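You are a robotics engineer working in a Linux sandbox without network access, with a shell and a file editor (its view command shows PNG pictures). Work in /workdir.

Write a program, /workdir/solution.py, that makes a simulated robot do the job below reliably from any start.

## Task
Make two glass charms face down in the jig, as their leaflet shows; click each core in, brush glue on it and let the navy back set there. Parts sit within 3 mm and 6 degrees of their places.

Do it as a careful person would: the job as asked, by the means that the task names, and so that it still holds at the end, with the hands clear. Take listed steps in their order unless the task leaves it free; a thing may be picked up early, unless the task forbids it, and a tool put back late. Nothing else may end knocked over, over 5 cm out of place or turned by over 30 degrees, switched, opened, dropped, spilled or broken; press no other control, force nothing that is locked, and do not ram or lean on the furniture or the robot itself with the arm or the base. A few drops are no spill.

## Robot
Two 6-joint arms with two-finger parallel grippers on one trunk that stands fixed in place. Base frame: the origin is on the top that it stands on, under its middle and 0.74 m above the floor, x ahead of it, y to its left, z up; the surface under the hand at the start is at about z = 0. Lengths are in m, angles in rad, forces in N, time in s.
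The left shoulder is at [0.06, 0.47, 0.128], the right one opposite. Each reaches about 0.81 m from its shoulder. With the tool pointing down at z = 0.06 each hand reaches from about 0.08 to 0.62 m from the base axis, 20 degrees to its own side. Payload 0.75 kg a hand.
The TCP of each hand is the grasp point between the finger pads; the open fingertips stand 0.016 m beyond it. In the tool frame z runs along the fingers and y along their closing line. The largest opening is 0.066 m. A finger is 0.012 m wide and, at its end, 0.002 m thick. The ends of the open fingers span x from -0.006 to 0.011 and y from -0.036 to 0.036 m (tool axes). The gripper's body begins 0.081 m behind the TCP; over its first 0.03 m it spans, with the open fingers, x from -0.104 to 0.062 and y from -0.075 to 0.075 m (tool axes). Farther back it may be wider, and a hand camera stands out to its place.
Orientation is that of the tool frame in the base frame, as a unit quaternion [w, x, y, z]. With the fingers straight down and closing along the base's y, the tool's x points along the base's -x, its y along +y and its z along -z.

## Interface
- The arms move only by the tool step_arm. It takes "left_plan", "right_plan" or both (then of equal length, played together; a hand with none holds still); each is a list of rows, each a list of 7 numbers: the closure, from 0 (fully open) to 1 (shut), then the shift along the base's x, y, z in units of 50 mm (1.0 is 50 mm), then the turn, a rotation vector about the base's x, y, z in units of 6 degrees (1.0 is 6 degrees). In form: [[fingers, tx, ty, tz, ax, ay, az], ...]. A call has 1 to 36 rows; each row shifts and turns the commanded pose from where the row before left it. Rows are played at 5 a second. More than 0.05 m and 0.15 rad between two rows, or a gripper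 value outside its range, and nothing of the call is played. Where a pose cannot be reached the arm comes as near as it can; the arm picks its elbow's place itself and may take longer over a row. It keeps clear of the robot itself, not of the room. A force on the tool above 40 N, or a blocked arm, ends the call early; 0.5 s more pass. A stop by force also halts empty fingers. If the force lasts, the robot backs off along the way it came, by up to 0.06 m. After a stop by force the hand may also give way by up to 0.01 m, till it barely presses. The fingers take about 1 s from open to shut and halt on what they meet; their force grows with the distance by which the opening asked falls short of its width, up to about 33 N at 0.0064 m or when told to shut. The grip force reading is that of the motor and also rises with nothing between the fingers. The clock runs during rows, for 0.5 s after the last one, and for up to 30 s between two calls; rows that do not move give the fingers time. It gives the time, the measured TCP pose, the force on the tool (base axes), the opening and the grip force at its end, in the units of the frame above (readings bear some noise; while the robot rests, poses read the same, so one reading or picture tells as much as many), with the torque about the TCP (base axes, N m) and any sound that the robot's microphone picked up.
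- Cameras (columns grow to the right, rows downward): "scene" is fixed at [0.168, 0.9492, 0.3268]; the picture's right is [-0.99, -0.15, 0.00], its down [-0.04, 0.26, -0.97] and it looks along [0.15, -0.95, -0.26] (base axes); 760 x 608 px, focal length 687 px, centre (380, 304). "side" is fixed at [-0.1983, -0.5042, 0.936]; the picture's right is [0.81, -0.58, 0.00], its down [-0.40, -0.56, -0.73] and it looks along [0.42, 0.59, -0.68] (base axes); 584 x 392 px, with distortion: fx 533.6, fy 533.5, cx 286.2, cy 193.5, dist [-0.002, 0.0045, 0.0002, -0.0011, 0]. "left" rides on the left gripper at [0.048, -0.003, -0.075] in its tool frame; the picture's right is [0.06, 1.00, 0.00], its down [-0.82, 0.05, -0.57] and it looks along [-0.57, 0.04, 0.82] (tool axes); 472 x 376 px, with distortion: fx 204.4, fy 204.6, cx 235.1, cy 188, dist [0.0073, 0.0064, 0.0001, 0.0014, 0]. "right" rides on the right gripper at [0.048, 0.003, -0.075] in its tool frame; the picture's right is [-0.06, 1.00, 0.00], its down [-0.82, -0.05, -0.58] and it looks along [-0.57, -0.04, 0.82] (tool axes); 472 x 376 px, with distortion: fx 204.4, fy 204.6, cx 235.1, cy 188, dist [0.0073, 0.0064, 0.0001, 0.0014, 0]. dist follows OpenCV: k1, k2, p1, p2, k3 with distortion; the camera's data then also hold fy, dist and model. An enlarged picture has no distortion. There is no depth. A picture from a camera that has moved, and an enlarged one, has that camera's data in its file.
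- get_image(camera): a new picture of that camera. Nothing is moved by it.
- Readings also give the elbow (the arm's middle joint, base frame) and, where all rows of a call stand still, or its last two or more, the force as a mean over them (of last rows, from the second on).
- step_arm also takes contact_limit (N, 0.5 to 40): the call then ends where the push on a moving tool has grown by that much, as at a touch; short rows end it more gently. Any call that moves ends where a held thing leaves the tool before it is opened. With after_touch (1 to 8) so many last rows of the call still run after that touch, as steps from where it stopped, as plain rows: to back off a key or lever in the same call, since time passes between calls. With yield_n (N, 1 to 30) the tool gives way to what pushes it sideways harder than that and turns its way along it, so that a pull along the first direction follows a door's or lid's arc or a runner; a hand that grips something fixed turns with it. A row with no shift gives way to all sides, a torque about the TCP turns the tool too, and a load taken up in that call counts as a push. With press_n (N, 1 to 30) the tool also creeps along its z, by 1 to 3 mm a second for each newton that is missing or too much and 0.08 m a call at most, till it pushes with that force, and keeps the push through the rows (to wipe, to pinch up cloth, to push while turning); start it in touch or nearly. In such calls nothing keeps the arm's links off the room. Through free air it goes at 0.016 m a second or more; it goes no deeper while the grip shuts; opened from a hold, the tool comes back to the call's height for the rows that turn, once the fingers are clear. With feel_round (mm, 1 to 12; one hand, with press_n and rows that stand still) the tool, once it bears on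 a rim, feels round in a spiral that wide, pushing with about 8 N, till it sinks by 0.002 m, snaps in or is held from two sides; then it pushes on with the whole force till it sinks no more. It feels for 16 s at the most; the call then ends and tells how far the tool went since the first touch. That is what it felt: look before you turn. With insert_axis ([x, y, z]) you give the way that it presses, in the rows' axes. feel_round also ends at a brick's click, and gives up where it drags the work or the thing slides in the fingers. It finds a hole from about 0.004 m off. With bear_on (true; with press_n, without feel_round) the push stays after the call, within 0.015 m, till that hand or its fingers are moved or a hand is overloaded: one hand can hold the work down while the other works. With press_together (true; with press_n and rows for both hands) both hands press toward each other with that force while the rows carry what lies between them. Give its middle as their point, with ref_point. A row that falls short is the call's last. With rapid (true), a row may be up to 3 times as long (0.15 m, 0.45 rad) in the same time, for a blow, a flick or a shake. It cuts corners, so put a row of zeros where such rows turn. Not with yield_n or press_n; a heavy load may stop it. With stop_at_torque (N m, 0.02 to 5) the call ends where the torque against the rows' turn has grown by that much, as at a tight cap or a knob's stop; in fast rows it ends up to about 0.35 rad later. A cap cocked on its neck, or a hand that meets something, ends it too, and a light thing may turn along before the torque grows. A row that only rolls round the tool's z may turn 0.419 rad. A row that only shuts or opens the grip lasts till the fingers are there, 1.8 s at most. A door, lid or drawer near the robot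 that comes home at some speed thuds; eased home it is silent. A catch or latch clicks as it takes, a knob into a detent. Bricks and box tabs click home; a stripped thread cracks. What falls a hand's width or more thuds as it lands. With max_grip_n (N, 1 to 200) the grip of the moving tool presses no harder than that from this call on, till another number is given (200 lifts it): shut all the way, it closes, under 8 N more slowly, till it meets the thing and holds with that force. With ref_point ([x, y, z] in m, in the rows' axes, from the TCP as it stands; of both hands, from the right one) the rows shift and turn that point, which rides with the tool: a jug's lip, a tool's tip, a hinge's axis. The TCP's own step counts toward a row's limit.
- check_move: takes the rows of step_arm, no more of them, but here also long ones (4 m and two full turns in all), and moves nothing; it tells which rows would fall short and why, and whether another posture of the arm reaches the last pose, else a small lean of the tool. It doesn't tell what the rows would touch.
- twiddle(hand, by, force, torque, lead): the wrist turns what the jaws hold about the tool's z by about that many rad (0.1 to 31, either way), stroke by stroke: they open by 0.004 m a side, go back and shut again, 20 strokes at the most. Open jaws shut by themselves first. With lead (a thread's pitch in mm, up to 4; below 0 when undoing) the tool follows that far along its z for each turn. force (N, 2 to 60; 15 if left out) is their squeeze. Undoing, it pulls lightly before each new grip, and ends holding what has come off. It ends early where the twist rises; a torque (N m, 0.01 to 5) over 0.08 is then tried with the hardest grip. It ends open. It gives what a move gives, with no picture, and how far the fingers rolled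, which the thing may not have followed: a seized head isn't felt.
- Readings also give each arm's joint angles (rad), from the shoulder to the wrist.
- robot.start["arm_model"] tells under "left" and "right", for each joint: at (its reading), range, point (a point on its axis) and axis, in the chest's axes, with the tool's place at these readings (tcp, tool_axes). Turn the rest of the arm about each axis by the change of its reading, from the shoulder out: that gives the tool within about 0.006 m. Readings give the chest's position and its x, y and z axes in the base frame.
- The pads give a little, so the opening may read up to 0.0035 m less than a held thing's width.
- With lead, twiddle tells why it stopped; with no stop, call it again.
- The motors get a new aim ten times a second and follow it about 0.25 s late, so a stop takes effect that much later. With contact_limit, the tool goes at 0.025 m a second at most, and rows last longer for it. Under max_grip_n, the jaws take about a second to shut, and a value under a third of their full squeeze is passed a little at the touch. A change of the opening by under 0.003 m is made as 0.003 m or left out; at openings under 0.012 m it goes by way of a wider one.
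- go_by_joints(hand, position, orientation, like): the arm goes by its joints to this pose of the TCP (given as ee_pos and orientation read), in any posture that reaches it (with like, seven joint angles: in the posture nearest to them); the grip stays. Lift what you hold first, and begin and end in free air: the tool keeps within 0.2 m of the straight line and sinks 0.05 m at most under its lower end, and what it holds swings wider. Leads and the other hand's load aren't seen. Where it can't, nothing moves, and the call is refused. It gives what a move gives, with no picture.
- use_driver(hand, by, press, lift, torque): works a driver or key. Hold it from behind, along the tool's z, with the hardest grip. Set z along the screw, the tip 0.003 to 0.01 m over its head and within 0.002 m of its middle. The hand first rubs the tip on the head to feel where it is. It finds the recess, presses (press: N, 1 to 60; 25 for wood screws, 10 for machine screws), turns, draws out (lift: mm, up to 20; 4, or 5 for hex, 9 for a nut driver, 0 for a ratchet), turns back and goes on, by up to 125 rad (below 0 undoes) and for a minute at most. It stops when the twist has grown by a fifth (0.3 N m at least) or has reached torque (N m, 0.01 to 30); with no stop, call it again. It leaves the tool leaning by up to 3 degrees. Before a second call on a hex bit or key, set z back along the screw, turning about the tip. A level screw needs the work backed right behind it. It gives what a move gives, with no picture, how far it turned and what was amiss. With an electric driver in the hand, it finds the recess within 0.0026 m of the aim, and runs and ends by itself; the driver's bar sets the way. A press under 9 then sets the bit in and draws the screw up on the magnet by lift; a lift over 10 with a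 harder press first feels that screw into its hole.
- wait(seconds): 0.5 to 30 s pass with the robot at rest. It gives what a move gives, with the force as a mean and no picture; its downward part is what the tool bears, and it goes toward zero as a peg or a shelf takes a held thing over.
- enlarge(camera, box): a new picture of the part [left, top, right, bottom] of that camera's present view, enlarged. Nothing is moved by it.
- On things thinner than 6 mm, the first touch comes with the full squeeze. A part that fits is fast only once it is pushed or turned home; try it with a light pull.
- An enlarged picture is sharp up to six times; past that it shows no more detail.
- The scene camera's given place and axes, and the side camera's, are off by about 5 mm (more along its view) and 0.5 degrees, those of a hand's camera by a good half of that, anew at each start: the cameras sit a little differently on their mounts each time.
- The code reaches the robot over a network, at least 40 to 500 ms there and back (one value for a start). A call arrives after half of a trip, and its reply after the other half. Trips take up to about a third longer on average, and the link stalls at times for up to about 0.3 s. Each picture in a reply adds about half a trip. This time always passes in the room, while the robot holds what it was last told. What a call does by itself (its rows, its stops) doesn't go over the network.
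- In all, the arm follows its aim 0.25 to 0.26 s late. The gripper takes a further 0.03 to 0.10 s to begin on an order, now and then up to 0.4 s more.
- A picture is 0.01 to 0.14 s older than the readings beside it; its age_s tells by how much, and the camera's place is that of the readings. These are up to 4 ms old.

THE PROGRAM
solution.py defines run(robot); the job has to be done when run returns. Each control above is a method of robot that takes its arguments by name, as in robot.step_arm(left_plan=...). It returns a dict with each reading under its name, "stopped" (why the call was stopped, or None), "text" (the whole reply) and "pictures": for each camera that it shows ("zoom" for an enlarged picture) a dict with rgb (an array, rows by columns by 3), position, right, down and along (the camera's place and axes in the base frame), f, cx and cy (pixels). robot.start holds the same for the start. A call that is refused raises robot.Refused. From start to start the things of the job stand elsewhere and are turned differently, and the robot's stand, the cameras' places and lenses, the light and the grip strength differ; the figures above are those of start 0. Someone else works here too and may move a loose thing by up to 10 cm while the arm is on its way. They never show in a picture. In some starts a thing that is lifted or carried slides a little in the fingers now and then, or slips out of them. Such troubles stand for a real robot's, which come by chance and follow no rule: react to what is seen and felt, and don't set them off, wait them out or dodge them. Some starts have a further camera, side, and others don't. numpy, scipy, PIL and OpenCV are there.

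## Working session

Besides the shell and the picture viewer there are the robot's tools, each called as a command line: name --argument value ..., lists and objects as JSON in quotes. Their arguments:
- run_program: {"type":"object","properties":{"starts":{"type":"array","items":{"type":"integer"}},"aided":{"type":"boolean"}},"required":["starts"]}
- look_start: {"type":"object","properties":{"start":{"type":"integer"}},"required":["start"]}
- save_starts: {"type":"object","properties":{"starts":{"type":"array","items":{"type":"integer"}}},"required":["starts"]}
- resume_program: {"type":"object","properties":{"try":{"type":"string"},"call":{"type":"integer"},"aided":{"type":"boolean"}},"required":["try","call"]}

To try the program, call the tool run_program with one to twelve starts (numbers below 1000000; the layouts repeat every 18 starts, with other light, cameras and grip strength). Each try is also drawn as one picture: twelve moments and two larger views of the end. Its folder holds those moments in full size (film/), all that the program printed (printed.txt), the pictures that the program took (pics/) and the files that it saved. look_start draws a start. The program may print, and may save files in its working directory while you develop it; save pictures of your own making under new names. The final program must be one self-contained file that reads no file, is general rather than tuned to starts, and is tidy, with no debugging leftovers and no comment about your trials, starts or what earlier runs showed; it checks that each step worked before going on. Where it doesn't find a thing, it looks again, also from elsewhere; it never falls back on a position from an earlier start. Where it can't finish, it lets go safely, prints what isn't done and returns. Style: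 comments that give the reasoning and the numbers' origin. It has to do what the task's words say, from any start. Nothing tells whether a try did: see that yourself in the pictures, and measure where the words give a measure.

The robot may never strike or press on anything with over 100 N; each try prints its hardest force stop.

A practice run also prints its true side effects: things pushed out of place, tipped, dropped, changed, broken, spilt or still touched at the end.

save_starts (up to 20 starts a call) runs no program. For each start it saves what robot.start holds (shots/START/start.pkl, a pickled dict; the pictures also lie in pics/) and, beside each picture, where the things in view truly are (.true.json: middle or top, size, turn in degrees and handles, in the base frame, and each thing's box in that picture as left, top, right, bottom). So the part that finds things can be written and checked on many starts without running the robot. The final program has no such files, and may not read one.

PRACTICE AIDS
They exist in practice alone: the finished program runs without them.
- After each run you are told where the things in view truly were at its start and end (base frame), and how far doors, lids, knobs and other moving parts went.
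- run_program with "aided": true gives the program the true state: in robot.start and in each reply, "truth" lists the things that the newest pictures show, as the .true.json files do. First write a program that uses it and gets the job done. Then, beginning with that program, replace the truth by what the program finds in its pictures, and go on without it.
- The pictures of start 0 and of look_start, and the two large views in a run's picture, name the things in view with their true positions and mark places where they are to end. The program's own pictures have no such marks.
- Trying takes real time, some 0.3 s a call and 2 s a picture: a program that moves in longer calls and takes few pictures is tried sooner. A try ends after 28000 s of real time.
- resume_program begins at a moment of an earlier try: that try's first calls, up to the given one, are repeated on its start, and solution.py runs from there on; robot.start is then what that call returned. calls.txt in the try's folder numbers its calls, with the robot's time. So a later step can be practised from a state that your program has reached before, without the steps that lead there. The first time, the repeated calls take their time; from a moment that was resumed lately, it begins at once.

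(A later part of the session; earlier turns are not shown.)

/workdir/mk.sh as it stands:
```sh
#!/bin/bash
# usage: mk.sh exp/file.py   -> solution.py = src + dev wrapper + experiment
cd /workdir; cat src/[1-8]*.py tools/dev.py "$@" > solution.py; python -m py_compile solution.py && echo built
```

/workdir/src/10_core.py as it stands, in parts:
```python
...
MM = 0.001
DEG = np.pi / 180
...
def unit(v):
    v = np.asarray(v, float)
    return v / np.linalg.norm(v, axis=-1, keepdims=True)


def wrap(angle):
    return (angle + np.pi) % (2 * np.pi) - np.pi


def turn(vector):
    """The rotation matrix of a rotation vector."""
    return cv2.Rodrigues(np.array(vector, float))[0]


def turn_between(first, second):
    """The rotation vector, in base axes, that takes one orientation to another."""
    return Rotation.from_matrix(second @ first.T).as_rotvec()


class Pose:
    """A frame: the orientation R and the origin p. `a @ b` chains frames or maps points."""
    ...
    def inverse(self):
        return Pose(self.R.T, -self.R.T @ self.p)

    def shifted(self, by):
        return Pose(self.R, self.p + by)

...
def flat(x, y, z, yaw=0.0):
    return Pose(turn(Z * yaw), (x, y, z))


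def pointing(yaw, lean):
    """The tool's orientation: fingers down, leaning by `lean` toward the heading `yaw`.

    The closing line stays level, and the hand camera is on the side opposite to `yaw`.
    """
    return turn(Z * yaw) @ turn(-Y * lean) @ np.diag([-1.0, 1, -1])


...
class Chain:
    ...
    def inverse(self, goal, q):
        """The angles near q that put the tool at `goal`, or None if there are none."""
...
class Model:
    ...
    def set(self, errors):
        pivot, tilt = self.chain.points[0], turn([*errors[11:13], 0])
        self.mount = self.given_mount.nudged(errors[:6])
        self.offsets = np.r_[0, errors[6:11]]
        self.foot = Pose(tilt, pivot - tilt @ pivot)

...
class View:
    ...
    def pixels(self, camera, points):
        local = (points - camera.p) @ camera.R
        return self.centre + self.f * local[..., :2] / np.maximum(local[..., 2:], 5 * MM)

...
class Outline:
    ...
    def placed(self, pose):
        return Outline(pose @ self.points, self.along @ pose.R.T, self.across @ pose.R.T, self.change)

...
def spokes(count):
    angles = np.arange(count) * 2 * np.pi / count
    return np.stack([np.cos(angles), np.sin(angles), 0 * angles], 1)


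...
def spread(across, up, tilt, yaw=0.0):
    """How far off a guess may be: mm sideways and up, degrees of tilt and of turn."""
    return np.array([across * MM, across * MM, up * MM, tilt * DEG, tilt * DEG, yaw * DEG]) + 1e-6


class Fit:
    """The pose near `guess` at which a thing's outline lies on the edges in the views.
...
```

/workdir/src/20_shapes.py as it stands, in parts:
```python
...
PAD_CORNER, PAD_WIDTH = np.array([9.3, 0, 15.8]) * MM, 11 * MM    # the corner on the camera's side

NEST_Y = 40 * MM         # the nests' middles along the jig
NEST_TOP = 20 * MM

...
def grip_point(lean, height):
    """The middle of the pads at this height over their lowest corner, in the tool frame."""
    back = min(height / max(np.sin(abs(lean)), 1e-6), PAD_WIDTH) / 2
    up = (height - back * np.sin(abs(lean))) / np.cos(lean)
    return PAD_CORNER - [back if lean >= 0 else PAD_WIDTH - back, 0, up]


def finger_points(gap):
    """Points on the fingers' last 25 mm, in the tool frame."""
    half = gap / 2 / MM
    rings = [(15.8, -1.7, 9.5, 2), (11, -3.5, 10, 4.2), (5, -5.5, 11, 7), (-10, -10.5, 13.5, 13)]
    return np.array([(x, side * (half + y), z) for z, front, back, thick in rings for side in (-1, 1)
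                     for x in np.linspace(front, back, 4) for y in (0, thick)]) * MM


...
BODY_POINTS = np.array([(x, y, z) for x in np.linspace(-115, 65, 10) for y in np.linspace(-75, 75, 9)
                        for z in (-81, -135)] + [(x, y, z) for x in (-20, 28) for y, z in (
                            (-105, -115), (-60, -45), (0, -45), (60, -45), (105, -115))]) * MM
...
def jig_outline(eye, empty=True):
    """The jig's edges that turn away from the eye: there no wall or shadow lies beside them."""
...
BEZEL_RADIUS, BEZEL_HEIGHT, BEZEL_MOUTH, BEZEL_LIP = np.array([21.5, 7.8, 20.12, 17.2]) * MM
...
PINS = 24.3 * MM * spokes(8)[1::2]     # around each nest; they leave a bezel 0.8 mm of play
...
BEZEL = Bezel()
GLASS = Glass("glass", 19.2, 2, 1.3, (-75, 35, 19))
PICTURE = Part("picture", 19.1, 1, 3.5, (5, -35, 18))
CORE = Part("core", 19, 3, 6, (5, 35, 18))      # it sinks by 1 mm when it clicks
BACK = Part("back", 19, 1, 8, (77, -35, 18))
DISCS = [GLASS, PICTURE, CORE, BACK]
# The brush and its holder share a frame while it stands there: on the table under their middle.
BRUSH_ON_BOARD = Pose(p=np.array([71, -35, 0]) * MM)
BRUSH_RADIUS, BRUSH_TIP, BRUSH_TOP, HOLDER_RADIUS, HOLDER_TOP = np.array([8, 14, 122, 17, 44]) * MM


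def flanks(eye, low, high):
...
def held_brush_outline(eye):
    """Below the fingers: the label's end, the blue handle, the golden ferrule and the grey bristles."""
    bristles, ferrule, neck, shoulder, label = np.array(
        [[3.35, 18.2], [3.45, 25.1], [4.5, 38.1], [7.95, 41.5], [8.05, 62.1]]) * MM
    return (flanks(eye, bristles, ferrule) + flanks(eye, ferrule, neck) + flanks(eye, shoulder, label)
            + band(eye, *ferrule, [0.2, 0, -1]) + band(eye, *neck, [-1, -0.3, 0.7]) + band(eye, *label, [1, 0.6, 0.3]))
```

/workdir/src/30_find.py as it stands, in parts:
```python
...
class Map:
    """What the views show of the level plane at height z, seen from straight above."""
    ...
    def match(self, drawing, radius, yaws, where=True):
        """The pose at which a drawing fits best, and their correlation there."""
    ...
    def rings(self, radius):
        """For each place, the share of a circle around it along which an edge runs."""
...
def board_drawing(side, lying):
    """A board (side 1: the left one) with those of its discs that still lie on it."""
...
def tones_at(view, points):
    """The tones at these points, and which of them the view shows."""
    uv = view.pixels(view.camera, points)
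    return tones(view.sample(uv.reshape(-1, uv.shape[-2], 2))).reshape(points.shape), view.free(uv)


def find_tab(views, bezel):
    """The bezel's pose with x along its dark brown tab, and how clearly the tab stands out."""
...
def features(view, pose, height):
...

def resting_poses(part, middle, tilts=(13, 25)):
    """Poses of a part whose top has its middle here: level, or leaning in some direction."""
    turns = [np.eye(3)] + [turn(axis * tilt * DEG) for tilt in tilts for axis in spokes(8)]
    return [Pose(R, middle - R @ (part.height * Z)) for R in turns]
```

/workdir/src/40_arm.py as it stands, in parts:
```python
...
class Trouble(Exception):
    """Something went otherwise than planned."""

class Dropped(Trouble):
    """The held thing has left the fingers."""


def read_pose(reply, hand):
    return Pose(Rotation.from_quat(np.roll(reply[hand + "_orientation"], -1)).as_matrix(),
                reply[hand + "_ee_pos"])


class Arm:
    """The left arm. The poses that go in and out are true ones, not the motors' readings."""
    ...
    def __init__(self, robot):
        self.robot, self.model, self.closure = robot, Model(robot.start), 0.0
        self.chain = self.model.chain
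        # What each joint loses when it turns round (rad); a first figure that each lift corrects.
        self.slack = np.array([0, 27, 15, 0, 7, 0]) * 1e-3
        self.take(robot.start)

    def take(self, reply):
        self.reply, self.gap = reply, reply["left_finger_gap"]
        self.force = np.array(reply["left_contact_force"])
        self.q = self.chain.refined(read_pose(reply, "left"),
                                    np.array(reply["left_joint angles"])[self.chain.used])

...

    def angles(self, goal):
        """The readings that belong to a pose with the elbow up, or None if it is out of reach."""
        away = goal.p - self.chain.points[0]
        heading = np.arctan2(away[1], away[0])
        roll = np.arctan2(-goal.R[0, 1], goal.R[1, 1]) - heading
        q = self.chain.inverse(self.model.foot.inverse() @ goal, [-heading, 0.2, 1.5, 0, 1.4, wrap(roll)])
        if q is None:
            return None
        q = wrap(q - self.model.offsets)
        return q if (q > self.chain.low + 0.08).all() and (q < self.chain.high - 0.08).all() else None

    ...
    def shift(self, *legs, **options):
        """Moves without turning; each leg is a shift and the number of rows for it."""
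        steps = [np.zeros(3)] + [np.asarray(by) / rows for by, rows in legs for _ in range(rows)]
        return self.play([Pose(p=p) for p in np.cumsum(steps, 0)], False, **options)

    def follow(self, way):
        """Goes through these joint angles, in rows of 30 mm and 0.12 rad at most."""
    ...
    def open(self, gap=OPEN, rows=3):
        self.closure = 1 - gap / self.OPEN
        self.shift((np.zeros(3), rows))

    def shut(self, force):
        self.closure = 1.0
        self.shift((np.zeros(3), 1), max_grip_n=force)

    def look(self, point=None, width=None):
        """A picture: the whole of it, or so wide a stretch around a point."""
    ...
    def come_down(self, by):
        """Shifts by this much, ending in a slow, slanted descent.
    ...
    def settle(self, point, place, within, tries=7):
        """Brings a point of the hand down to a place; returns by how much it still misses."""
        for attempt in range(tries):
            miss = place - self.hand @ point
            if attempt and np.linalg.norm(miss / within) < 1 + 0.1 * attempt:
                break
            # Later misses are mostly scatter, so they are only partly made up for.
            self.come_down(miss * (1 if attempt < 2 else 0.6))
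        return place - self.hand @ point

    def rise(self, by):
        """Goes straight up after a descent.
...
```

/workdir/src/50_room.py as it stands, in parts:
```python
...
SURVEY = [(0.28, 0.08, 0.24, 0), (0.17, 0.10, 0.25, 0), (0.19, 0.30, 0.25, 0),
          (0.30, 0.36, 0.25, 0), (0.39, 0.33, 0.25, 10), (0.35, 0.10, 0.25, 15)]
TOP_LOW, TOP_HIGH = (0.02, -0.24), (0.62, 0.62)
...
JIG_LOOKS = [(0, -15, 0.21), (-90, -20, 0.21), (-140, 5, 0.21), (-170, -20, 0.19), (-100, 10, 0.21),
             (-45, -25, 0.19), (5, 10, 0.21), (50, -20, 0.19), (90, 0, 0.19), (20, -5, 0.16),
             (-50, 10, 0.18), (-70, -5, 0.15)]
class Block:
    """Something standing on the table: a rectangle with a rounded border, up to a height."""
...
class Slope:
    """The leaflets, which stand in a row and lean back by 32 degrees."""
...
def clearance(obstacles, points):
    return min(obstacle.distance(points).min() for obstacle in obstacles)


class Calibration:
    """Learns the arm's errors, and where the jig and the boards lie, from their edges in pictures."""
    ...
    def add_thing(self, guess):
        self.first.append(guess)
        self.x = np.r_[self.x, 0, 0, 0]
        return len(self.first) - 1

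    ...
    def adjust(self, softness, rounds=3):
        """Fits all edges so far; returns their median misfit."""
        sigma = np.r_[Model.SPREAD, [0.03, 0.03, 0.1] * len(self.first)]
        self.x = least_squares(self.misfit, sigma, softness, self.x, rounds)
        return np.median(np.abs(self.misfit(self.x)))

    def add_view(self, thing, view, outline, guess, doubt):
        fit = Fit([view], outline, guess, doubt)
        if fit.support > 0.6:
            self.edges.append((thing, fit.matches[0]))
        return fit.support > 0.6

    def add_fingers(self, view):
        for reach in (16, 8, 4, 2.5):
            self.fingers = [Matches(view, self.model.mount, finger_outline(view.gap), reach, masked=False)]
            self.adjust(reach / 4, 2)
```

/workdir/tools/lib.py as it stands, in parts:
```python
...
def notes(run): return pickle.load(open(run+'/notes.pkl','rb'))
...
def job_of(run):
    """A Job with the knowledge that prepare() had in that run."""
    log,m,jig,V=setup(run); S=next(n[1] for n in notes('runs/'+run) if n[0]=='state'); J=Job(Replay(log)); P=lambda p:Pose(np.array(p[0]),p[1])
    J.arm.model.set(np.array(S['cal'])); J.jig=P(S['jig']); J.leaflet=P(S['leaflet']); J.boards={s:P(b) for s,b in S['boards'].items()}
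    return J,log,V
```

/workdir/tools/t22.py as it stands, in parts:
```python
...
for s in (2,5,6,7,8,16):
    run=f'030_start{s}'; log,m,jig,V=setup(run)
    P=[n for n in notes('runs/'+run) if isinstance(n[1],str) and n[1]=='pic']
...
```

```bash
cd /workdir && python - <<'E'
s=open('src/30_find.py').read()
a=s.index("def resting_poses")
s=s[:a]+'''def fit_resting(views, part, place):
    """The best fit of a part near a place, be it level or leaning on something."""
    # The table, a board, the jig's base, and its nests or a pedestal.
    levels = np.array([0, 8, 12, 19]) * MM
    guesses = [flat(*place[:2], level + part.dome * (level < 19 * MM)) for level in levels]
    guesses += [Pose(turn(axis * tilt), (*place[:2], level + part.radius * np.sin(tilt) + part.dome / 3))
                for tilt in (13 * DEG, 26 * DEG) for level in levels[:3] for axis in spokes(8)]
    best = None
    for guess in guesses:
        fit = Fit(views, part.outline, guess, spread(3, 1.5, 2.5))
        if best is None or fit.support > best.support:
            best = fit
        if best.support > 0.88:
            break
    return Fit(views, part.outline, best.pose, spread(1, 1.5, 2))
'''
open('src/30_find.py','w').write(s)

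s=open('src/40_arm.py').read()
s=s.replace('''class Dropped(Trouble):
    """The held thing has left the fingers."""
''','''class Dropped(Trouble):
    """The held thing has left the fingers."""


class Missing(Trouble):
    """A thing isn't where it was last seen."""
''')
s=s.replace('''        self.force = np.array(reply["left_contact_force"])
''','''        self.snaps += "snap" in str(reply.get("heard"))
''')
s=s.replace('''        self.chain = self.model.chain
''','''        self.chain, self.snaps = self.model.chain, 0
''')
s=s.replace('''            if attempt and np.linalg.norm(miss / within) < 1 + 0.1 * attempt:
                break
''','''            if attempt and np.linalg.norm(miss / within) < 1 + 0.1 * attempt:
                break
            if attempt > 2 and max(miss[2], earlier) < -2.5 * MM:
                raise Trouble("the hand rests on something")
            earlier = miss[2]
''')
s=s.replace('''        for attempt in range(tries):
            miss = place''','''        earlier = 0
        for attempt in range(tries):
            miss = place''')
s=s.replace('''    def angles(self, goal):''','''    def outward(self, point):
        """The heading from the shoulder to a point."""
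        away = point - self.chain.points[0]
        return np.arctan2(away[1], away[0])

    def angles(self, goal):''')
s=s.replace('''        away = goal.p - self.chain.points[0]
        heading = np.arctan2(away[1], away[0])
        roll''','''        heading = self.outward(goal.p)
        roll''')
open('src/40_arm.py','w').write(s)
E
cat > src/60_bench.py <<'E'


# ---------------------------------------------------------------- the bench

SIDES = (1, -1)     # the left and the right nest, each with its board
SIDE_NAMES = {1: "left", -1: "right"}
HOVER = 35 * MM


def note(*_): pass  # dev
class Bench:
    """The left arm, what it knows of the things on the table, and its ways between them."""

    def __init__(self, robot):
        self.robot, self.arm = robot, Arm(robot)
        self.jig, self.leaflet, self.boards = None, None, {}
        self.stacks = {side: [] for side in SIDES}      # what lies on each nest
        self.lying = {}                                 # (part, side): where it was last seen
        self.unsure = set()                             # those of them that need a close look
        self.brush = None                               # its pose in the tool frame while it is held

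    def nest(self, side, jig=None):
        return (jig or self.jig) @ flat(0, side * NEST_Y, NEST_TOP)

    def stand(self, disc, side):
        return self.boards[side] @ Pose(p=disc.place(side))

    def on_stand(self, disc, side):
        pose = self.lying.get((disc, side))
        return pose is not None and np.linalg.norm(pose.p - self.stand(disc, side).p) < 8 * MM

    def fixtures(self):
        """All that stands on the table, but for the loose parts."""
        # The table, the trunk and the arm's own foot.
        found = [Block(Pose(), (2000, 2000), 0, 0), Block(Pose(), (0, 0), 60, 1000),
                 Block(flat(*self.arm.chain.points[0][:2], 0), (0, 0), 70, 170)]
        if self.leaflet:
            found.append(Slope(self.leaflet))
        if self.jig:
            found += [Block(self.jig, (40, 80), 0, 12), Block(self.jig, (12, 104), 0, 7)]
            for side in SIDES:
                found.append(Block(self.nest(side), (0, 0), 30, 0))
                found += [Block(self.nest(side).shifted(self.jig.R @ pin), (0, 0), 2, 6) for pin in PINS]
                if self.stacks[side]:
                    found.append(Block(self.nest(side), (0, 0), 21.5, 7.8))
        for side, board in self.boards.items():
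            found.append(Block(board, (107.5, 70), 0, 8))
            found += [Block(self.stand(disc, side), (0, 0), 16.3 if disc is GLASS else 12, 0) for disc in DISCS]
            if side > 0:
                found.append(Block(board @ SAMPLE_ON_BOARD, (0, 0), 25, 25))
            else:
                found.append(Block(board @ BRUSH_ON_BOARD, (0, 0), 19, 46))
                if self.brush is None:
                    found.append(Block(board @ BRUSH_ON_BOARD, (0, 0), 12, 124))
        return found

    def obstacles(self, but=None):
        return self.fixtures() + [Block(pose, (0, 0), part.radius / MM, part.height / MM)
                                  for (part, side), pose in self.lying.items() if (part, side) != but]

    # -------- moving about

    def raised(self, pose, height):
        """The angles for a pose lifted to a height, leaning outward as far as the reach needs."""
        axis = unit(np.cross(pose.p - self.arm.chain.points[0], Z))
        for lean in np.arange(0, 41, 4) * DEG:
            q = self.arm.angles(Pose(turn(axis * lean) @ pose.R, (*pose.p[:2], max(height, pose.p[2]))))
            if q is not None:
                return q
        raise Trouble("a place is out of reach")

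    def go(self, goal):
        """Up, across and down to a pose in free air, over the lowest way that is clear."""
        arm, obstacles = self.arm, self.obstacles()
        points = np.vstack([finger_points(arm.gap), BODY_POINTS])
        if self.brush:
            points = np.vstack([points, self.brush @ (np.linspace(BRUSH_TIP, BRUSH_TOP, 12)[:, None] * Z)])
        start = arm.hand
        for height in (0.06, 0.09, 0.13, 0.17, 0.21, 0.26):
            up = [self.raised(start, z) for z in np.arange(height, start.p[2], -0.04)[::-1]]
            down = [self.raised(goal, z) for z in [*np.arange(height, goal.p[2], -0.04), 0]]
            across = np.linspace(([arm.q] + up)[-1], down[0], 25)
            room = [clearance(obstacles, arm.model.hand(q) @ points) for q in across]
            # The arm trails and sags by up to 15 mm on its way.
            if min(room) > min(25 * MM, room[0] - 3 * MM, room[-1] - 3 * MM) and min(room) > 15 * MM:
                return arm.follow([arm.q] + up + down)
        raise Trouble("there is no clear way")

    def hover(self, goal):
        """Comes to rest at a pose; a second short move takes out the first one's 2 degrees of lag."""
        arm, above = self.arm, goal.shifted(10 * MM * Z)
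        if np.linalg.norm(arm.hand.p - goal.p) > 0.04 or np.linalg.norm(turn_between(arm.hand.R, goal.R)) > 0.3:
            self.go(above)
        arm.follow([arm.q, self.raised(above, 0)])
        arm.come_down(goal.p - arm.hand.p)

    def possible(self, goal, gap, obstacles, margin, elbow=0.5):
        """Whether the hand can come down to this pose, with the fingers clear by a margin."""
        if clearance(obstacles, goal @ finger_points(gap)) < margin or clearance(obstacles, goal @ BODY_POINTS) < 12 * MM:
            return False
        for height in (HOVER + 15 * MM, 0):
            q = self.arm.angles(goal.shifted(height * Z))
            # A nearly straight elbow or wrist can't set the hand finely.
            if q is None or q[2] < (0.4 if height else elbow) or q[4] < 0.3:
                return False
        return True

    def orientations(self, place, swing=0):
        """Headings and leans for the tool at a place, the easiest first."""
        heading = self.arm.outward(place) + swing * DEG
        options = sorted(((yaw, lean) for yaw in range(-180, 180, 15) for lean in range(-35, 46, 5)),
                         key=lambda o: abs(o[0]) / 40 + abs(o[1]) / 5)
        return [(heading + yaw * DEG, lean * DEG) for yaw, lean in options]

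    def look_at(self, place, width, swing=0):
        """A picture of so wide a stretch, from as near and as straight above as there is room for."""
        arm, obstacles = self.arm, self.obstacles()
        if arm.closure:
            arm.open(rows=2)
        for distance in width / 2 + np.array([0, 0.04, 0.09]):
            for yaw, lean in self.orientations(place, swing):
                R = pointing(yaw, lean)
                goal = Pose(R, place - R @ (FINGERTIPS + distance * Z))
                if (clearance(obstacles, goal @ np.vstack([finger_points(arm.OPEN), BODY_POINTS])) > 20 * MM
                        and arm.angles(goal) is not None):
                    self.go(goal)
                    return arm.look(place, width)
        raise Trouble("there is no room to look at a place")

    # -------- getting to know the table

    def prepare(self):
        """Parks the right arm, learns the left arm's errors and finds the things."""
        right = read_pose(self.robot.start, "right").p
        if right[1] > -0.3:
            way = np.array([0.33, -0.40, 0.26]) - right
            rows = int(np.linalg.norm(way) / 0.03) + 1
            self.robot.step_arm(right_plan=[[0, *(way / rows / (50 * MM)).tolist(), 0, 0, 0]] * rows)
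        self.arm.open(rows=1)
        views = self.survey()
        calibration = Calibration(self.arm.model)
        self.learn_at_jig(calibration, views)
        # The boards lie far apart, so they show how the arm's foot is tilted.
        things = {side: calibration.add_thing(self.find_board(views, side, DISCS)) for side in SIDES}
        for view in views:
            for thing, outline in [(0, jig_outline)] + [(thing, board_outline) for thing in things.values()]:
                if np.linalg.norm(view.camera.p - calibration.pose(thing).p) < 0.45:
                    calibration.add_view(thing, view, outline, calibration.pose(thing), spread(2, 2, 0.7, 1))
        calibration.adjust(2, 2)
        # Edges are found to a few tenths of a pixel; a larger misfit means a wrong model.
        if calibration.adjust(0.3) > 0.3:
            raise Trouble("the pictures of the jig and the boards don't agree")
        self.jig = calibration.pose(0)
        self.boards = {side: calibration.pose(thing) for side, thing in things.items()}
        self.lying = {(disc, side): self.stand(disc, side) for disc in DISCS for side in SIDES}
        note("cal", calibration.x, self.jig.R, self.jig.p)  # dev
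        self.find_leaflet(views)
        self.find_bezels(views)
        note("state", self)  # dev

    def survey(self):
        views = []
        for x, y, z, lean in SURVEY:
            self.go(Pose(pointing(0, lean * DEG), (x, y, z)))
            views.append(self.arm.look())
        return views

    def learn_at_jig(self, calibration, views):
        arm = self.arm
        found = [Map([view], NEST_TOP, TOP_LOW, TOP_HIGH, 4 * MM).match(
            jig_drawing, 0.1, np.arange(-90, 90, 6) * DEG) for view in views]
        self.jig, score = max(found, key=lambda f: f[1])
        if score < 0.55:
            raise Trouble("the jig isn't in sight")
        calibration.add_thing(self.jig)
        for yaw, lean, distance in JIG_LOOKS:
            middle = self.jig @ (NEST_TOP * Z)
            camera = pointing(self.jig.yaw + yaw * DEG, lean * DEG) @ arm.model.mount.R
            goal = Pose(camera, middle - distance * camera[:, 2]) @ arm.model.mount.inverse()
            if arm.angles(goal) is None:
                continue
            self.go(goal)
            view = arm.look(middle, 0.2)
            guess, _ = Map([view], NEST_TOP, middle - 0.13, middle + 0.13, 1.5 * MM).match(
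                jig_drawing, 0.1, self.jig.yaw + np.arange(-12, 13, 3) * DEG)
            if calibration.add_view(0, view, jig_outline, guess, spread(5, 5, 2, 2)):
                calibration.adjust(3, 2)
                self.jig = calibration.pose(0)
        if len(calibration.edges) < len(JIG_LOOKS) / 2:
            raise Trouble("the jig isn't seen well enough")
        calibration.add_fingers(arm.look(arm.hand @ (5 * MM * Z), 0.075))

    def find_board(self, views, side, discs, where=lambda points: True):
        plan = Map(views, 8 * MM, TOP_LOW, TOP_HIGH, 3 * MM)
        board, score = plan.match(board_drawing(side, discs), 0.136, np.arange(-180, 180, 6) * DEG, where(plan.points))
        if score < 0.45:
            raise Trouble("a board isn't in sight")
        nearest = sorted(views, key=lambda view: np.linalg.norm(view.camera.p - board.p))[:3]
        return Fit(nearest, board_outline, board, spread(3, 0, 0, 2.5)).pose

    def find_boards_again(self):
        """Someone may have moved a board, with what lies on it."""
        views = self.survey()
        for side, old in self.boards.items():
            discs = [disc for disc in DISCS if self.on_stand(disc, side)]
            new = self.find_board(views, side, discs, lambda points: np.linalg.norm(points - old.p, axis=-1) < 0.15)
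            # An emptied board looks the same when turned round.
            if abs(wrap(new.yaw - old.yaw)) > np.pi / 2:
                new = new @ flat(0, 0, 0, np.pi)
            print("board", side, (new.p - old.p) * 1e3, round(wrap(new.yaw - old.yaw) / DEG))  # dev
            self.boards[side] = new
            for disc in discs:
                self.lying[disc, side] = self.stand(disc, side)

    def find_leaflet(self, views):
        self.leaflet, score = Map(views, 0, TOP_LOW, TOP_HIGH, 3 * MM).match(
            leaflet_drawing, 0.201, np.arange(-30, 31, 2) * DEG)
        if score < 0.5:
            raise Trouble("the leaflet isn't in sight")

    def unclaimed(self, points, but, apart):
        """Which of these places lie before the leaflet and apart from the round things that are known."""
        known = [pose.p for key, pose in self.lying.items() if key != but]
        known += [self.nest(side).p for side in SIDES if self.stacks[side] or but is None]
        known += [self.boards[1] @ SAMPLE_ON_BOARD.p, self.boards[-1] @ BRUSH_ON_BOARD.p]
        free = (self.leaflet.inverse() @ points)[..., 0] < -15 * MM
        for place in known:
            free &= np.linalg.norm((points - place)[..., :2], axis=-1) > apart
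        return free

    def find_bezels(self, views):
        """The two likeliest places; a close look will tell whether bezels lie there."""
        plan = Map(views, 5 * MM, TOP_LOW, TOP_HIGH, 1.5 * MM)
        where, found = self.unclaimed(plan.points, None, 22 * MM), []
        for _ in SIDES:
            found.append(plan.match(bezel_drawing, 0.029, [0], where)[0])
            where &= np.linalg.norm(plan.points - found[-1].p, axis=-1) > 30 * MM
        for side, bezel in zip(SIDES, sorted(found, key=lambda bezel: -bezel.p[1])):
            self.lying[BEZEL, side] = bezel
            self.unsure.add((BEZEL, side))

    def examine(self, part, side, place):
        """Looks at a place from two sides; notes the part's pose if it lies there."""
        views = [self.look_at(place * [1, 1, 0] + 10 * MM * Z, 0.11, swing) for swing in (30, -30)]
        fit = fit_resting(views, part, place)
        note("fits", fit)  # dev
        pose, clear = fit.pose, 1
        print("  examine", part.name, pose.p * 1e3, round(pose.slant / DEG), round(fit.support, 2), np.array(features(views[0], pose, part.height)))  # dev
        if part is BEZEL:
            pose, clear = find_tab(views, pose)
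        else:
            # A disc's turn can't be seen; it most likely is what it was.
            pose = pose @ flat(0, 0, 0, self.lying[part, side].yaw - pose.yaw)
        if fit.support < 0.72 or clear < 0.2 or not self.unclaimed(pose.p, (part, side), 8 * MM):
            return False
        self.lying[part, side] = pose
        self.unsure.discard((part, side))
        return True

    def search(self, part, side):
        """Looks for a part where it was, then around there, then over the whole work top."""
        last = self.lying[part, side].p * [1, 1, 0]
        if self.examine(part, side, last):
            return
        self.find_boards_again()
        grid = [np.array([x, y, 0]) for x in (0.14, 0.27, 0.40) for y in np.arange(-0.12, 0.53, 0.128)]
        tried = []
        for middle in [self.lying[part, side].p * [1, 1, 0]] + sorted(grid, key=lambda p: np.linalg.norm(p - last)):
            view = self.look_at(middle, 0.22)
            note("pic")  # dev
            plans = [Map([view], z, middle - 0.12, middle + 0.12, 0.7 * MM) for z in (3 * MM, 11 * MM, 20 * MM)]
            scores = np.stack([plan.rings(part.radius) for plan in plans])
            points = np.stack([plan.points for plan in plans])
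            scores *= self.unclaimed(points, (part, side), 10 * MM)
            for _ in range(3):
                for place in tried:
                    scores *= np.linalg.norm((points - place)[..., :2], axis=-1) > 12 * MM
                print("  ring", points.reshape(-1, 3)[scores.argmax()] * 1e3, scores.max().round(2))  # dev
                if scores.max() < 0.35:
                    break
                tried.append(points.reshape(-1, 3)[scores.argmax()])
                if self.examine(part, side, tried[-1]):
                    return
        raise Lost(f"the {SIDE_NAMES[side]} {part.name} is nowhere to be seen")
E
cat > src/70_job.py <<'E'


# ---------------------------------------------------------------- the job

class Grasp:
    """How a part is taken: the tool's pose in the part's frame, and the opening to come with.

    The pads' lowest corner reaches `depth` below the part's top.
    """

    def __init__(self, part, yaw, lean, depth, gap):
        R, over = pointing(yaw, lean), max(depth - part.height / 2, min(depth, 2 * MM) / 2)
        self.point, self.gap = grip_point(lean, over), gap
        self.tool = Pose(R, (part.height - depth + over) * Z - R @ self.point)


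class Job(Bench):
    """The leaflet's steps."""
    TRIES = 6

    def __init__(self, robot):
        super().__init__(robot)
        self.held = None          # the held part with its side, and its pose in the tool frame
        self.taken_at = None      # the hand's pose when it took what it holds

    def steps(self):
        """Each step is done for both charms before the next, as on the leaflet."""
        steps = [("finding the things", self.prepare)]
        for part in (BEZEL, GLASS, PICTURE, CORE, BACK):
            if part is BACK:
                steps += [(f"gluing the {SIDE_NAMES[side]} core", self.glue, side) for side in SIDES]
                steps.append(("putting the brush back", self.return_brush))
            for side in SIDES:
                steps.append((f"laying the {SIDE_NAMES[side]} {part.name}", self.add, part, side))
                if part is CORE:
                    steps.append((f"clicking the {SIDE_NAMES[side]} core in", self.click, side))
        return steps + [("letting the glue set", self.let_set)]

    def persist(self, step, *arguments):
        """Does a step; after a trouble it finds its bearings again and starts the step anew."""
        trouble = None
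        for _ in range(self.TRIES):
            try:
                if trouble:
                    self.recover(trouble)
                return step(*arguments)
            except Lost:
                raise
            except Trouble as error:
                trouble = error
                print(f"Trouble: {trouble}.")
                note("trouble", self)  # dev
                if isinstance(trouble, Dropped):
                    self.note_drop()
        raise trouble

    def note_drop(self):
        if self.held:
            key, pose = self.held
            pose = self.arm.hand @ pose
            self.lying[key] = flat(*pose.p[:2], 0, pose.yaw)
            self.unsure.add(key)
        self.held = self.brush = None

    def recover(self, trouble):
        if not (self.held or self.brush) and self.arm.closure == 1:
            self.arm.open(min(self.arm.gap + 8 * MM, self.arm.OPEN), 1)
        if self.arm.hand.p[2] < 0.07:
            self.arm.rise(HOVER)
        if isinstance(trouble, Missing):
            self.find_boards_again()

    # -------- taking a part

    def choose(self, part, side, pose):
        """The easiest grasp that works both where the part lies and over its nest, or None."""
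        here, there = self.obstacles(but=(part, side)), self.obstacles(but=(part, side))
        if clearance(here, (pose @ part.points) + 2 * MM * Z) < 0.5 * MM:
            return None     # it lies under something
        if part is BEZEL:
            here.append(Block(pose @ flat(31 * MM, 0, 0), (5, 0), 7, 8))    # its tab
            depths = np.array([5, 3.5]) * MM
        else:
            depths = [part.height / 2 + 2 * MM]
        width, nest = 2 * part.radius, self.nest(side)
        for elbow in (0.8, 0.5):
            for depth in depths:
                place = nest.shifted((2 * MM if part is BEZEL else BEZEL_HEIGHT + 1 * MM + depth - part.height) * Z)
                for yaw, lean in self.orientations(nest.p):
                    for spare in (13 * MM, 7 * MM):
                        grasp = Grasp(part, yaw - nest.yaw, lean, depth, width + spare)
                        if (self.possible(pose @ grasp.tool, grasp.gap, here, 1.5 * MM, elbow)
                                and self.possible(place @ grasp.tool, width + 6 * MM, there, 0.7 * MM, elbow)):
                            return grasp
        return None

    def fingertip_pose(self, places, obstacles, margin):
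        """An orientation in which the shut fingers can get to all these places, or None."""
        for yaw, lean in self.orientations(places[0]):
            R = pointing(yaw, lean)
            tip = grip_point(lean, 0) if lean else FINGERTIPS
            if all(self.possible(Pose(R, place - R @ tip), 0, obstacles, margin) for place in places):
                return R, tip
        return None

    def pull_clear(self, side):
        """Draws a bezel that can't be taken where it lies to a free place, with a fingertip inside it."""
        arm, pose = self.arm, self.lying[BEZEL, side]
        fixtures, obstacles = self.fixtures(), self.obstacles(but=(BEZEL, side))
        level = 8 * MM * (pose.p[2] - BEZEL_RADIUS * np.sin(pose.slant) > 4 * MM)    # a board's mat, or the table
        start, ring = np.r_[pose.p[:2], level], BEZEL_RADIUS * spokes(24)
        for distance in np.array([25, 40, 55, 70, 85]) * MM:
            for direction in spokes(16):
                end = flat(*(start + distance * direction), pose.yaw)
                swept = np.linspace(start + 5 * MM * direction, end.p, 8)[:, None] + ring + 10 * MM * Z
                if (clearance(fixtures, swept) < 0.5 * MM
                        or clearance(obstacles, end @ (BEZEL.points * [1.15, 1.15, 0.5])) < 3 * MM
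                        or max(clearance(fixtures, point) for point in end @ ring[::3]) > 1 * MM):
                    continue
                # The fingers cross the bezel's hole before they meet its wall.
                way = np.linspace(start, end.p + 14 * MM * direction, 4) + 2.5 * MM * Z
                tool = self.fingertip_pose(way, obstacles, 1.5 * MM)
                if tool is None or self.choose(BEZEL, side, end) is None:
                    continue
                R, tip = tool
                print("  pull", distance, direction, "lean", round(180 - Pose(R).slant / DEG))  # dev
                arm.shut(10)
                self.hover(Pose(R, way[0] + HOVER * Z - R @ tip))
                arm.settle(tip, way[0], np.array([3, 3, 1]) * MM)
                self.unsure.add((BEZEL, side))
                arm.shift((way[-1] - way[0], int(distance / (4 * MM)) + 4))
                reached = arm.hand @ tip - 14 * MM * direction
                print("  pulled", (arm.hand @ tip - way[-1]) * 1e3)  # dev
                self.lying[BEZEL, side] = flat(*reached[:2], level, pose.yaw)
                arm.shift((-8 * MM * direction, 2))
                return arm.rise(HOVER)
        raise Lost(f"the {SIDE_NAMES[side]} bezel can't be reached")

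    def fetch(self, part, side):
        arm, key = self.arm, (part, side)
        for _ in range(3):
            if key in self.unsure:
                self.search(part, side)
            guess = self.lying[key]
            grasp = self.choose(part, side, guess)
            if grasp or part is not BEZEL:
                break
            self.pull_clear(side)
        if grasp is None:
            raise Lost(f"the {SIDE_NAMES[side]} {part.name} can't be taken where it lies")
        if arm.closure:
            arm.open(rows=2)
        self.hover((guess @ grasp.tool).shifted(HOVER * Z))
        view = arm.look(guess.p, 0.08)
        fit = Fit([view], part.outline, guess, spread(2.5, 0.7, 0.7))
        note("fits", fit)  # dev
        print(part.name, side, (fit.pose.p - guess.p) * 1e3, round(fit.support, 2), "yaw", round(np.arctan2(-grasp.tool.R[0, 1], grasp.tool.R[1, 1]) / DEG), "lean", round(-np.arcsin(grasp.tool.R[2, 0]) / DEG), np.array(features(view, fit.pose, part.height)))  # dev
        self.unsure.add(key)
        if fit.support < 0.68:
            raise Trouble(f"the {SIDE_NAMES[side]} {part.name} isn't where it was")
        self.lying[key] = fit.pose
        arm.open(grasp.gap, 1)
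        miss = arm.settle(grasp.point, fit.pose @ grasp.tool @ grasp.point, np.array([1, 1, 0.6]) * MM)
        arm.shut(part.force)
        # The pads give by about 1 mm.
        if not -3 * MM < arm.gap - 2 * part.radius < 1 * MM:
            raise Trouble(f"the fingers didn't close on the {part.name}")
        held = arm.hand.inverse() @ self.lying.pop(key)
        held.p[1] = 0       # the fingers centre it
        self.held, self.taken_at = (key, held), arm.hand
        arm.rise(HOVER)
        note("pick", miss)  # dev

    # -------- laying it

    def fit_held(self, view):
        """Finds the held part in a picture. It can slide and rock between the pads, but not across them."""
        (part, side), held = self.held
        hand = self.arm.hand
        for slide, rock in ((1.5, 2.5), (4, 10)):
            doubt = np.array([slide * MM, 0.15 * MM, 0.7 * slide * MM, 0.3 * DEG, rock * DEG, 1e-6])
            fit = Fit([view], part.outline, hand @ held, doubt, hand.R)
            if fit.support > 0.7:
                break
        new = hand.inverse() @ fit.pose
        note("held", (new.p - held.p), turn_between(held.R, new.R), fit.support)  # dev
        if fit.support < 0.55:
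            note("fits", fit)  # dev
            raise Trouble(f"the {part.name} isn't seen between the fingers")
        self.held = ((part, side), new)
        return fit

    def sight_nest(self, view, side):
        """Where a picture shows a nest, or the bezel on it. This takes out the arm's last errors."""
        jig = Fit([view], lambda eye: jig_outline(eye, not self.stacks[side]), self.jig, spread(0.8, 0.6, 0))
        if jig.support < 0.55:
            note("fits", jig)  # dev
            raise Trouble("the jig isn't seen clearly")
        nest = self.nest(side, jig.pose)
        if not self.stacks[side]:
            return jig, nest
        bezel = Fit([view], rim_outline, nest, spread(0.6, 0, 0))
        note("nest", jig.pose.p - self.jig.p, jig.support, nest.inverse() @ bezel.pose.p, bezel.support)  # dev
        return bezel, bezel.pose

    def aim(self, part, side):
        """Hovers beside the nest, where one picture shows both it and the held part."""
        arm, nest = self.arm, self.nest(side)
        for _ in range(3):
            tool = nest @ self.held[1].inverse()
            ahead = unit(tool.R[:, 0] * [-1, -1, 0])
            self.hover(tool.shifted(40 * MM * Z + 30 * MM * ahead))
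            view = arm.look(nest @ (20 * MM * Z) + 12 * MM * ahead, 0.1)
            fit = self.fit_held(view)
            sighted, place = self.sight_nest(view, side)
            note("fits", fit, sighted)  # dev
            pose = fit.pose
            if part is BEZEL:
                # It can roll a little as the fingers close.
                turned, clear = find_tab([arm.look(pose.p, 0.1)], pose)
                note("pic")  # dev
                print("  tab", round(wrap(turned.yaw - pose.yaw) / DEG), round(clear, 2))  # dev
                if clear > 0.2 and abs(wrap(turned.yaw - pose.yaw)) < 25 * DEG:
                    pose = turned
                    self.held = (self.held[0], arm.hand.inverse() @ pose)
            if np.linalg.norm(turn_between(pose.R, place.R)) < 3 * DEG:
                break
        return place

    def lay(self, part, side):
        arm, place = self.arm, self.aim(part, side)
        middle = self.held[1].p
        if part is BEZEL:
            # It is centred just over the pins and then lowered between them.
            miss = arm.settle(middle, place.p + 6.5 * MM * Z, np.array([0.55, 0.55, 1]) * MM)
            arm.shift((-4 * MM * Z, 8))
        else:
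            # The fingertips stay 1 mm over the bezel, whose mouth catches a disc within 1.1 mm.
            under = -((finger_points(arm.gap) - middle) @ arm.hand.R[2]).min()
            miss = arm.settle(middle, place.p + (BEZEL_HEIGHT + 1 * MM + max(under, 0)) * Z,
                              np.array([0.45, 0.45, 0.8]) * MM)
        note("lay", miss)  # dev
        arm.open(2 * part.radius + 7 * MM, 1)
        self.unsure.discard(self.held[0])
        self.held = None
        self.stacks[side].append(part)
        arm.rise(HOVER)

    def inspect(self, part, side):
        nest = self.nest(side)
        view = self.look_at(nest.p + 5 * MM * Z, 0.09)
        fit, bezel = self.sight_nest(view, side)
        tab, clear = find_tab([view], bezel)
        note("fits", fit)  # dev
        note("inspect", part.name, side, bezel.R, bezel.p, wrap(tab.yaw - nest.yaw), clear)  # dev

    def add(self, part, side):
        if part not in self.stacks[side]:
            if not self.held:
                self.fetch(part, side)
            self.lay(part, side)
        self.inspect(part, side)

    def click(self, side):
        """Presses the core's middle with the shut fingers, harder and harder, till it snaps in."""
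        arm, top = self.arm, self.nest(side) @ ((CORE.seat + CORE.height) * Z)
        R, tip = self.fingertip_pose([top + 2 * MM * Z], self.obstacles(), 1 * MM)
        arm.shut(30)
        self.hover(Pose(R, top + 20 * MM * Z - R @ tip))
        arm.settle(tip, top + 2 * MM * Z, np.ones(3) * 1.5 * MM)
        snaps = arm.snaps
        for force in (5, 10, 18, 24, 30):
            arm.shift((np.zeros(3), 5), press_n=force)
            if arm.snaps > snaps:
                break
        print("  click", force, (arm.hand @ tip - top) * 1e3)  # dev
        arm.shift((50 * MM * Z, 4))
        if arm.snaps == snaps:
            raise Trouble(f"the {SIDE_NAMES[side]} core didn't click")

    # -------- the glue

    def sight_holder(self, width):
        guess = self.boards[-1] @ BRUSH_ON_BOARD
        view = self.arm.look(guess @ (55 * MM * Z), width)
        holder = Fit([view], holder_outline, guess, spread(2.5, 0.5, 0.2))
        print("  holder", (holder.pose.p - guess.p) * 1e3, round(holder.support, 2))  # dev
        if holder.support < 0.55:
            note("fits", holder)  # dev
            raise Missing("the brush's holder isn't where it was")
        return view, holder.pose

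    def sight_standing_brush(self):
        view, holder = self.sight_holder(0.135)
        brush = Fit([view], standing_brush_outline, holder, spread(0.7, 0.3, 2))
        note("fits", brush)  # dev
        print("  standing", round(brush.support, 2), round(brush.pose.slant / DEG))  # dev
        if brush.support < 0.55:
            raise Trouble("the brush isn't in its holder")
        return brush.pose

    def take_brush(self):
        """The brush is held like a pen, at 30 degrees to the fingers, so that the camera sees its tip."""
        arm, holder = self.arm, self.boards[-1] @ BRUSH_ON_BOARD
        R = pointing(arm.outward(holder.p), 30 * DEG)
        point, ahead = np.array([3, 0, 4]) * MM, unit(R[:, 2] * [1, 1, 0])
        arm.open(50 * MM, 2)
        self.hover(Pose(R, holder @ (95 * MM * Z) - R @ point - 40 * MM * ahead))
        brush = self.sight_standing_brush()
        arm.shift((40 * MM * ahead, 4))
        arm.settle(point, brush @ (BRUSH_GRIP * Z), np.ones(3) * 1.5 * MM)
        arm.shut(20)
        if not -3 * MM < arm.gap - 2 * BRUSH_RADIUS < 1 * MM:
            raise Trouble("the fingers didn't close on the brush")
        self.brush, self.taken_at = arm.hand.inverse() @ brush, arm.hand
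        self.brush.p[1] = 0
        arm.rise(50 * MM)

    def fit_brush(self, view):
        """Finds the held brush in a picture: it can slide along itself and rock between the pads."""
        hand, grip = self.arm.hand, Pose(p=BRUSH_GRIP * Z)
        guess = hand @ self.brush @ grip
        along = guess.R[:, 2]
        across = unit(np.cross(hand.R[:, 1], along))
        axes = np.stack([across, np.cross(along, across), along], 1)
        for slide, rock in ((1.5, 2), (5, 8)):
            fit = Fit([view], lambda eye: held_brush_outline(grip @ eye).placed(grip.inverse()), guess,
                      np.array([0.3 * slide * MM, 0.15 * MM, slide * MM, 0.3 * DEG, rock * DEG, 1e-6]), axes)
            if fit.support > 0.7:
                break
        new = hand.inverse() @ fit.pose @ grip.inverse()
        print("  brush tip moved", (new @ (BRUSH_TIP * Z) - self.brush @ (BRUSH_TIP * Z)) * 1e3, round(fit.support, 2))  # dev
        note("fits", fit)  # dev
        if fit.support < 0.5:
            raise Trouble("the brush isn't seen between the fingers")
        self.brush = new

    def glue(self, side):
        """Three strokes across the core, well inside its edge; the glue shows as white on gold."""
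        if self.brush is None:
            self.take_brush()
        arm, core = self.arm, self.nest(side) @ (BACK.seat * Z)
        heading = arm.outward(core)
        away, sideways, _ = turn(Z * heading).T
        R = pointing(heading, 27 * DEG)
        above = Pose(R, core + 22 * MM * Z - R @ (self.brush @ (BRUSH_TIP * Z)))
        self.hover(above)
        before = arm.look(core + 18 * MM * Z, 0.11)
        self.fit_brush(before)
        tip, core = self.brush @ (BRUSH_TIP * Z), self.sight_nest(before, side)[1] @ (BACK.seat * Z)
        # Sideways strokes take the first joint only, so the tip keeps its height.
        for offset, length in ((8, 13), (0, 19), (-8, 13)):
            start = core + (offset * away + length / 2 * sideways) * MM
            # The glue takes from 3 mm away, so the tip is brought into line higher up.
            arm.settle(tip, start + 8 * MM * Z, np.array([2.5, 2.5, 3]) * MM)
            miss = arm.settle(tip, start + 1 * MM * Z, np.array([2, 2, 1]) * MM)
            arm.shift((-length * MM * sideways, 10))
            note("stroke", miss, arm.hand @ tip - core)  # dev
            arm.rise(15 * MM)
        self.hover(above)
        after = arm.look(core + 18 * MM * Z, 0.11)
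        note("pic")  # dev
        face = core + np.sqrt(np.linspace(0.02, 1, 30))[:, None, None] * 15 * MM * spokes(60)
        paler = tones_at(before, face)[0][..., 2] - tones_at(after, face)[0][..., 2] > 0.15
        print("  glued", round(paler.mean(), 2))  # dev
        if paler.mean() < 0.05:
            raise Trouble(f"no glue is seen on the {SIDE_NAMES[side]} core")

    def return_brush(self):
        arm, holder = self.arm, self.boards[-1] @ BRUSH_ON_BOARD
        if self.brush:
            R = pointing(arm.outward(holder.p), 30 * DEG)
            for _ in range(3):
                upright = np.cross(R @ self.brush.R[:, 2], Z)
                R = turn(upright) @ R
                self.hover(Pose(R, holder @ ((HOLDER_TOP + 12 * MM) * Z) - R @ (self.brush @ (BRUSH_TIP * Z))))
                view, holder = self.sight_holder(0.14)
                self.fit_brush(view)
                if (arm.hand @ self.brush).slant < 4 * DEG:
                    break
            # The thin end goes in freely; the handle's shoulder has 1.4 mm of play in the hole.
            shoulder = self.brush @ (40 * MM * Z)
            miss = arm.settle(shoulder, holder @ ((HOLDER_TOP + 4 * MM) * Z), np.array([0.8, 0.8, 2]) * MM)
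            arm.shift(((miss[2] - 7 * MM) * Z, 10))
            arm.open(50 * MM, 1)
            self.brush = None
            arm.shift((20 * MM * Z - 45 * MM * unit(arm.hand.R[:, 2] * [1, 1, 0]), 5))
        self.sight_standing_brush()

    def let_set(self):
        """The hand goes well clear and the glue gets 90 s, twice what it needs."""
        self.go(Pose(pointing(0, 0), self.jig.p + [-0.05, 0.05, 0.2]))
        for _ in range(3):
            self.robot.wait(seconds=30)
E
python - <<'E'
import re
s=open('/workdir/src/20_shapes.py').read()
s=s.replace('''
NEST_Y =''','''FINGERTIPS = PAD_CORNER - PAD_WIDTH / 2 * X                       # the middle of their ends

NEST_Y =''',1)
s=s.replace('''BRUSH_ON_BOARD = Pose(p=np.array([71, -35, 0]) * MM)
''','''BRUSH_ON_BOARD = Pose(p=np.array([71, -35, 0]) * MM)
SAMPLE_ON_BOARD = Pose(p=np.array([74, 38, 0]) * MM)     # a finished charm, at the same place on the left
BRUSH_GRIP = 70 * MM
''')
open('/workdir/src/20_shapes.py','w').write(s)
s=open('/workdir/src/40_arm.py').read()
s=s.replace('''class Missing(Trouble):''','''class Lost(Trouble):
    """A trouble that trying again won't mend."""


class Missing(Trouble):''')
open('/workdir/src/40_arm.py','w').write(s)
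E
cat > tools/dev.py <<'E'


import pickle, time, traceback
np.set_printoptions(linewidth=200,suppress=True,precision=2)
class Rec:
    def __init__(s,robot): s._r=robot; s.start=robot.start; s.Refused=robot.Refused; s.log=[('start',{},robot.start)]; s.notes=[]
    def __getattr__(s,name):
        def f(**k):
            r=getattr(s._r,name)(**k); s.log.append((name,k,r)); return r
        return f
    def save(s):
        out=[]
        for n,k,r in s.log:
            r=dict(r); r['pictures']={c:{**p,'rgb':cv2.imencode('.png',np.asarray(p['rgb']))[1]} for c,p in r.get('pictures',{}).items() if n!='start' or c=='left'}; out.append((n,k,r))
        pickle.dump(out,open('log.pkl','wb')); pickle.dump(s.notes,open('notes.pkl','wb'))
REC=[]; _print=print; LINES=[]
def print(*a,**k):
    """Everything goes to log.txt; only troubles and the ending are shown."""
    line=' '.join(map(str,a)); LINES.append('%3d %s'%(len(REC[0].log)-1 if REC else 0,line))
    if line.startswith(('Trouble','Not done','!','Done')): _print(LINES[-1][:230])
def run(robot):
    rec=Rec(robot); REC[:]=[rec]; LINES[:]=[]
    try: experiment(rec)
    except Exception: print('!',traceback.format_exc()[-200:]); LINES.append(traceback.format_exc())
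    finally: rec.save(); open('log.txt','w').write('\n'.join(LINES)+'\n')
def state_of(J):
    P=lambda p:None if p is None else (p.R.tolist(),p.p.tolist())
    return dict(cal=next(n for n in REC[0].notes if n[0]=='cal')[1].tolist(),jig=P(J.jig),leaflet=P(J.leaflet),boards={s:P(b) for s,b in J.boards.items()},call=len(REC[0].log)-1,
        lying={(k[0].name,k[1]):P(p) for k,p in J.lying.items()},unsure=[(k[0].name,k[1]) for k in J.unsure],stacks={s:len(v) for s,v in J.stacks.items()},closure=J.arm.closure,slack=J.arm.slack.tolist(),
        held=J.held and ((J.held[0][0].name,J.held[0][1]),P(J.held[1])),brush=P(J.brush),taken=P(J.taken_at))
def truth_text(T): return ' '.join('%s(%d,%d y%d t%d z%d)'%(t['name'][:3],round(t['centre'][0]*1e3),round(t['centre'][1]*1e3),t['yaw'],t['tilt'],round(t['foot_top_z'][1]*1e3)) for t in T)
def note(tag,*a):
    rec=REC[0]; i=len(rec.log)-1
    if tag=='cal': rec.notes.append((tag,)+a); print('cal',a[0]*1e3)
    elif tag in('state','trouble'):
        if any(n[0]=='cal' for n in rec.notes): rec.notes.append(('state',state_of(a[0])))
    elif tag=='fits':
        rec.notes.append((i,tag,[(m.view.pixels(f.pose.inverse()@c,m.points),f.on_edge[-len(m.points):]) for f in a if hasattr(f,'on_edge') for m,c in zip(f.matches[-1:],f.cameras[-1:])]))
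    else:
        rec.notes.append((i,tag)+a)
        if tag in('pick','lay','stroke'): print('  ',tag,*[x*1e3 for x in a])
        if tag=='held': print('   held',a[0]*1e3,round(a[1][1]/DEG,1),round(a[2],2))
        if tag=='nest': print('   nest',a[0]*1e3,round(a[1],2),a[2][:2]*1e3,round(a[3],2))
        if tag=='inspect':
            print('   inspect tab',round(a[4]/DEG),round(a[5],2),'TRUE',truth_text([t for t in rec.log[-1][2].get('truth',[]) if np.hypot(*(np.array(t['centre'])-a[3])[:2])<.025]))
def tell(name):
    print('   T',truth_text([t for t in REC[0].log[-1][2].get('truth',[]) if name in t['name']]))
E
cat > exp/all.py <<'E'
def experiment(robot):
    J=Job(robot)
    for name,step,*a in J.steps():
        J.persist(step,*a); note('state',J)
    print('Done',round(J.arm.reply['time']))
E
./mk.sh exp/all.py
cat > tools/t23.py <<'E'
from lib import *
import time
def job(s):
    J,log,V=job_of(f'030_start{s}'); J.lying={(d,k):J.stand(d,k) for d in DISCS for k in SIDES}; return J
for s,side,p in ((6,-1,Pose(turn(np.cross(Z,[1,.16,0])*12*DEG),(.378,-.056,.0045))@flat(0,0,0,-85*DEG)),(7,-1,flat(.2856,-.0411,.008,138*DEG)),(16,1,flat(.2375,.3681,.0085,123*DEG)),
   (16,-1,Pose(turn(X*-13.3*DEG),(.381,.029,.0046))@flat(0,0,0,-5*DEG)),(2,1,Pose(turn(np.array([5,-12.8,0])*DEG),(.1818,.315,.0054))@flat(0,0,0,-173*DEG)),(5,1,Pose(turn(np.array([12,-7.7,0])*DEG),(.1846,.2988,.0052))@flat(0,0,0,160*DEG)),(8,-1,flat(.2607,.1389,0,-62*DEG)),(8,1,flat(.456,.206,0,63*DEG))):
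    J=job(s); J.lying[BEZEL,side]=p; t=time.time(); g=J.choose(BEZEL,side,p)
    print(s,side,g and (round(np.arctan2(-g.tool.R[0,1],g.tool.R[1,1])/DEG),round(-np.arcsin(g.tool.R[2,0])/DEG),g.gap),round(time.time()-t,1))
    if g is None:
        class Stop(Exception): pass
        def stop(*a): raise Stop
        J.arm.shut=stop; t=time.time()
        try: J.pull_clear(side)
        except (Stop,Lost) as e: print('   ',repr(e),round(time.time()-t,1))
    t=time.time(); print('    ',[(g and (round(np.arctan2(-g.tool.R[0,1],g.tool.R[1,1])/DEG),round(-np.arcsin(g.tool.R[2,0])/DEG))) for d in DISCS for g in [J.choose(d,side,J.lying[d,side])]],round(time.time()-t,1))
E
python tools/t23.py
```

```text
built
6 -1 (-12, 30, np.float64(0.05)) 0.4
     [(-57, 5), (-57, 15), (-42, 20), (-57, 20)] 0.6
7 -1 None 0.0
  pull 0.055 [-0.92  0.38  0.  ] lean 25
    Stop() 0.3
     [(-58, 0), (-58, 15), (-43, 20), (-58, 20)] 0.6
16 1 None 0.0
  pull 0.025 [-0.38  0.92  0.  ] lean 0
    Stop() 0.1
     [(-5, 0), (-5, 0), (-50, 0), (-50, 0)] 0.1
16 -1 (-27, 10, np.float64(0.05)) 0.1
     [(-57, 10), (-57, 15), (-42, 20), (-57, 20)] 0.8
2 1 (-9, 0, np.float64(0.05600000000000001)) 0.0
     [(-39, 0), (-39, 0), (-39, 0), (-39, 0)] 0.0
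5 1 (26, 0, np.float64(0.05)) 0.0
     [(-49, 0), (-49, 0), (-49, 0), (-49, 0)] 0.0
8 -1 (-22, 0, np.float64(0.05)) 0.0
     [(-52, 0), (-52, 15), (-37, 20), (-52, 20)] 0.6
8 1 (1, 0, np.float64(0.05600000000000001)) 0.0
     [(-44, 0), (-44, 0), (-44, 0), (-44, 0)] 0.0
```

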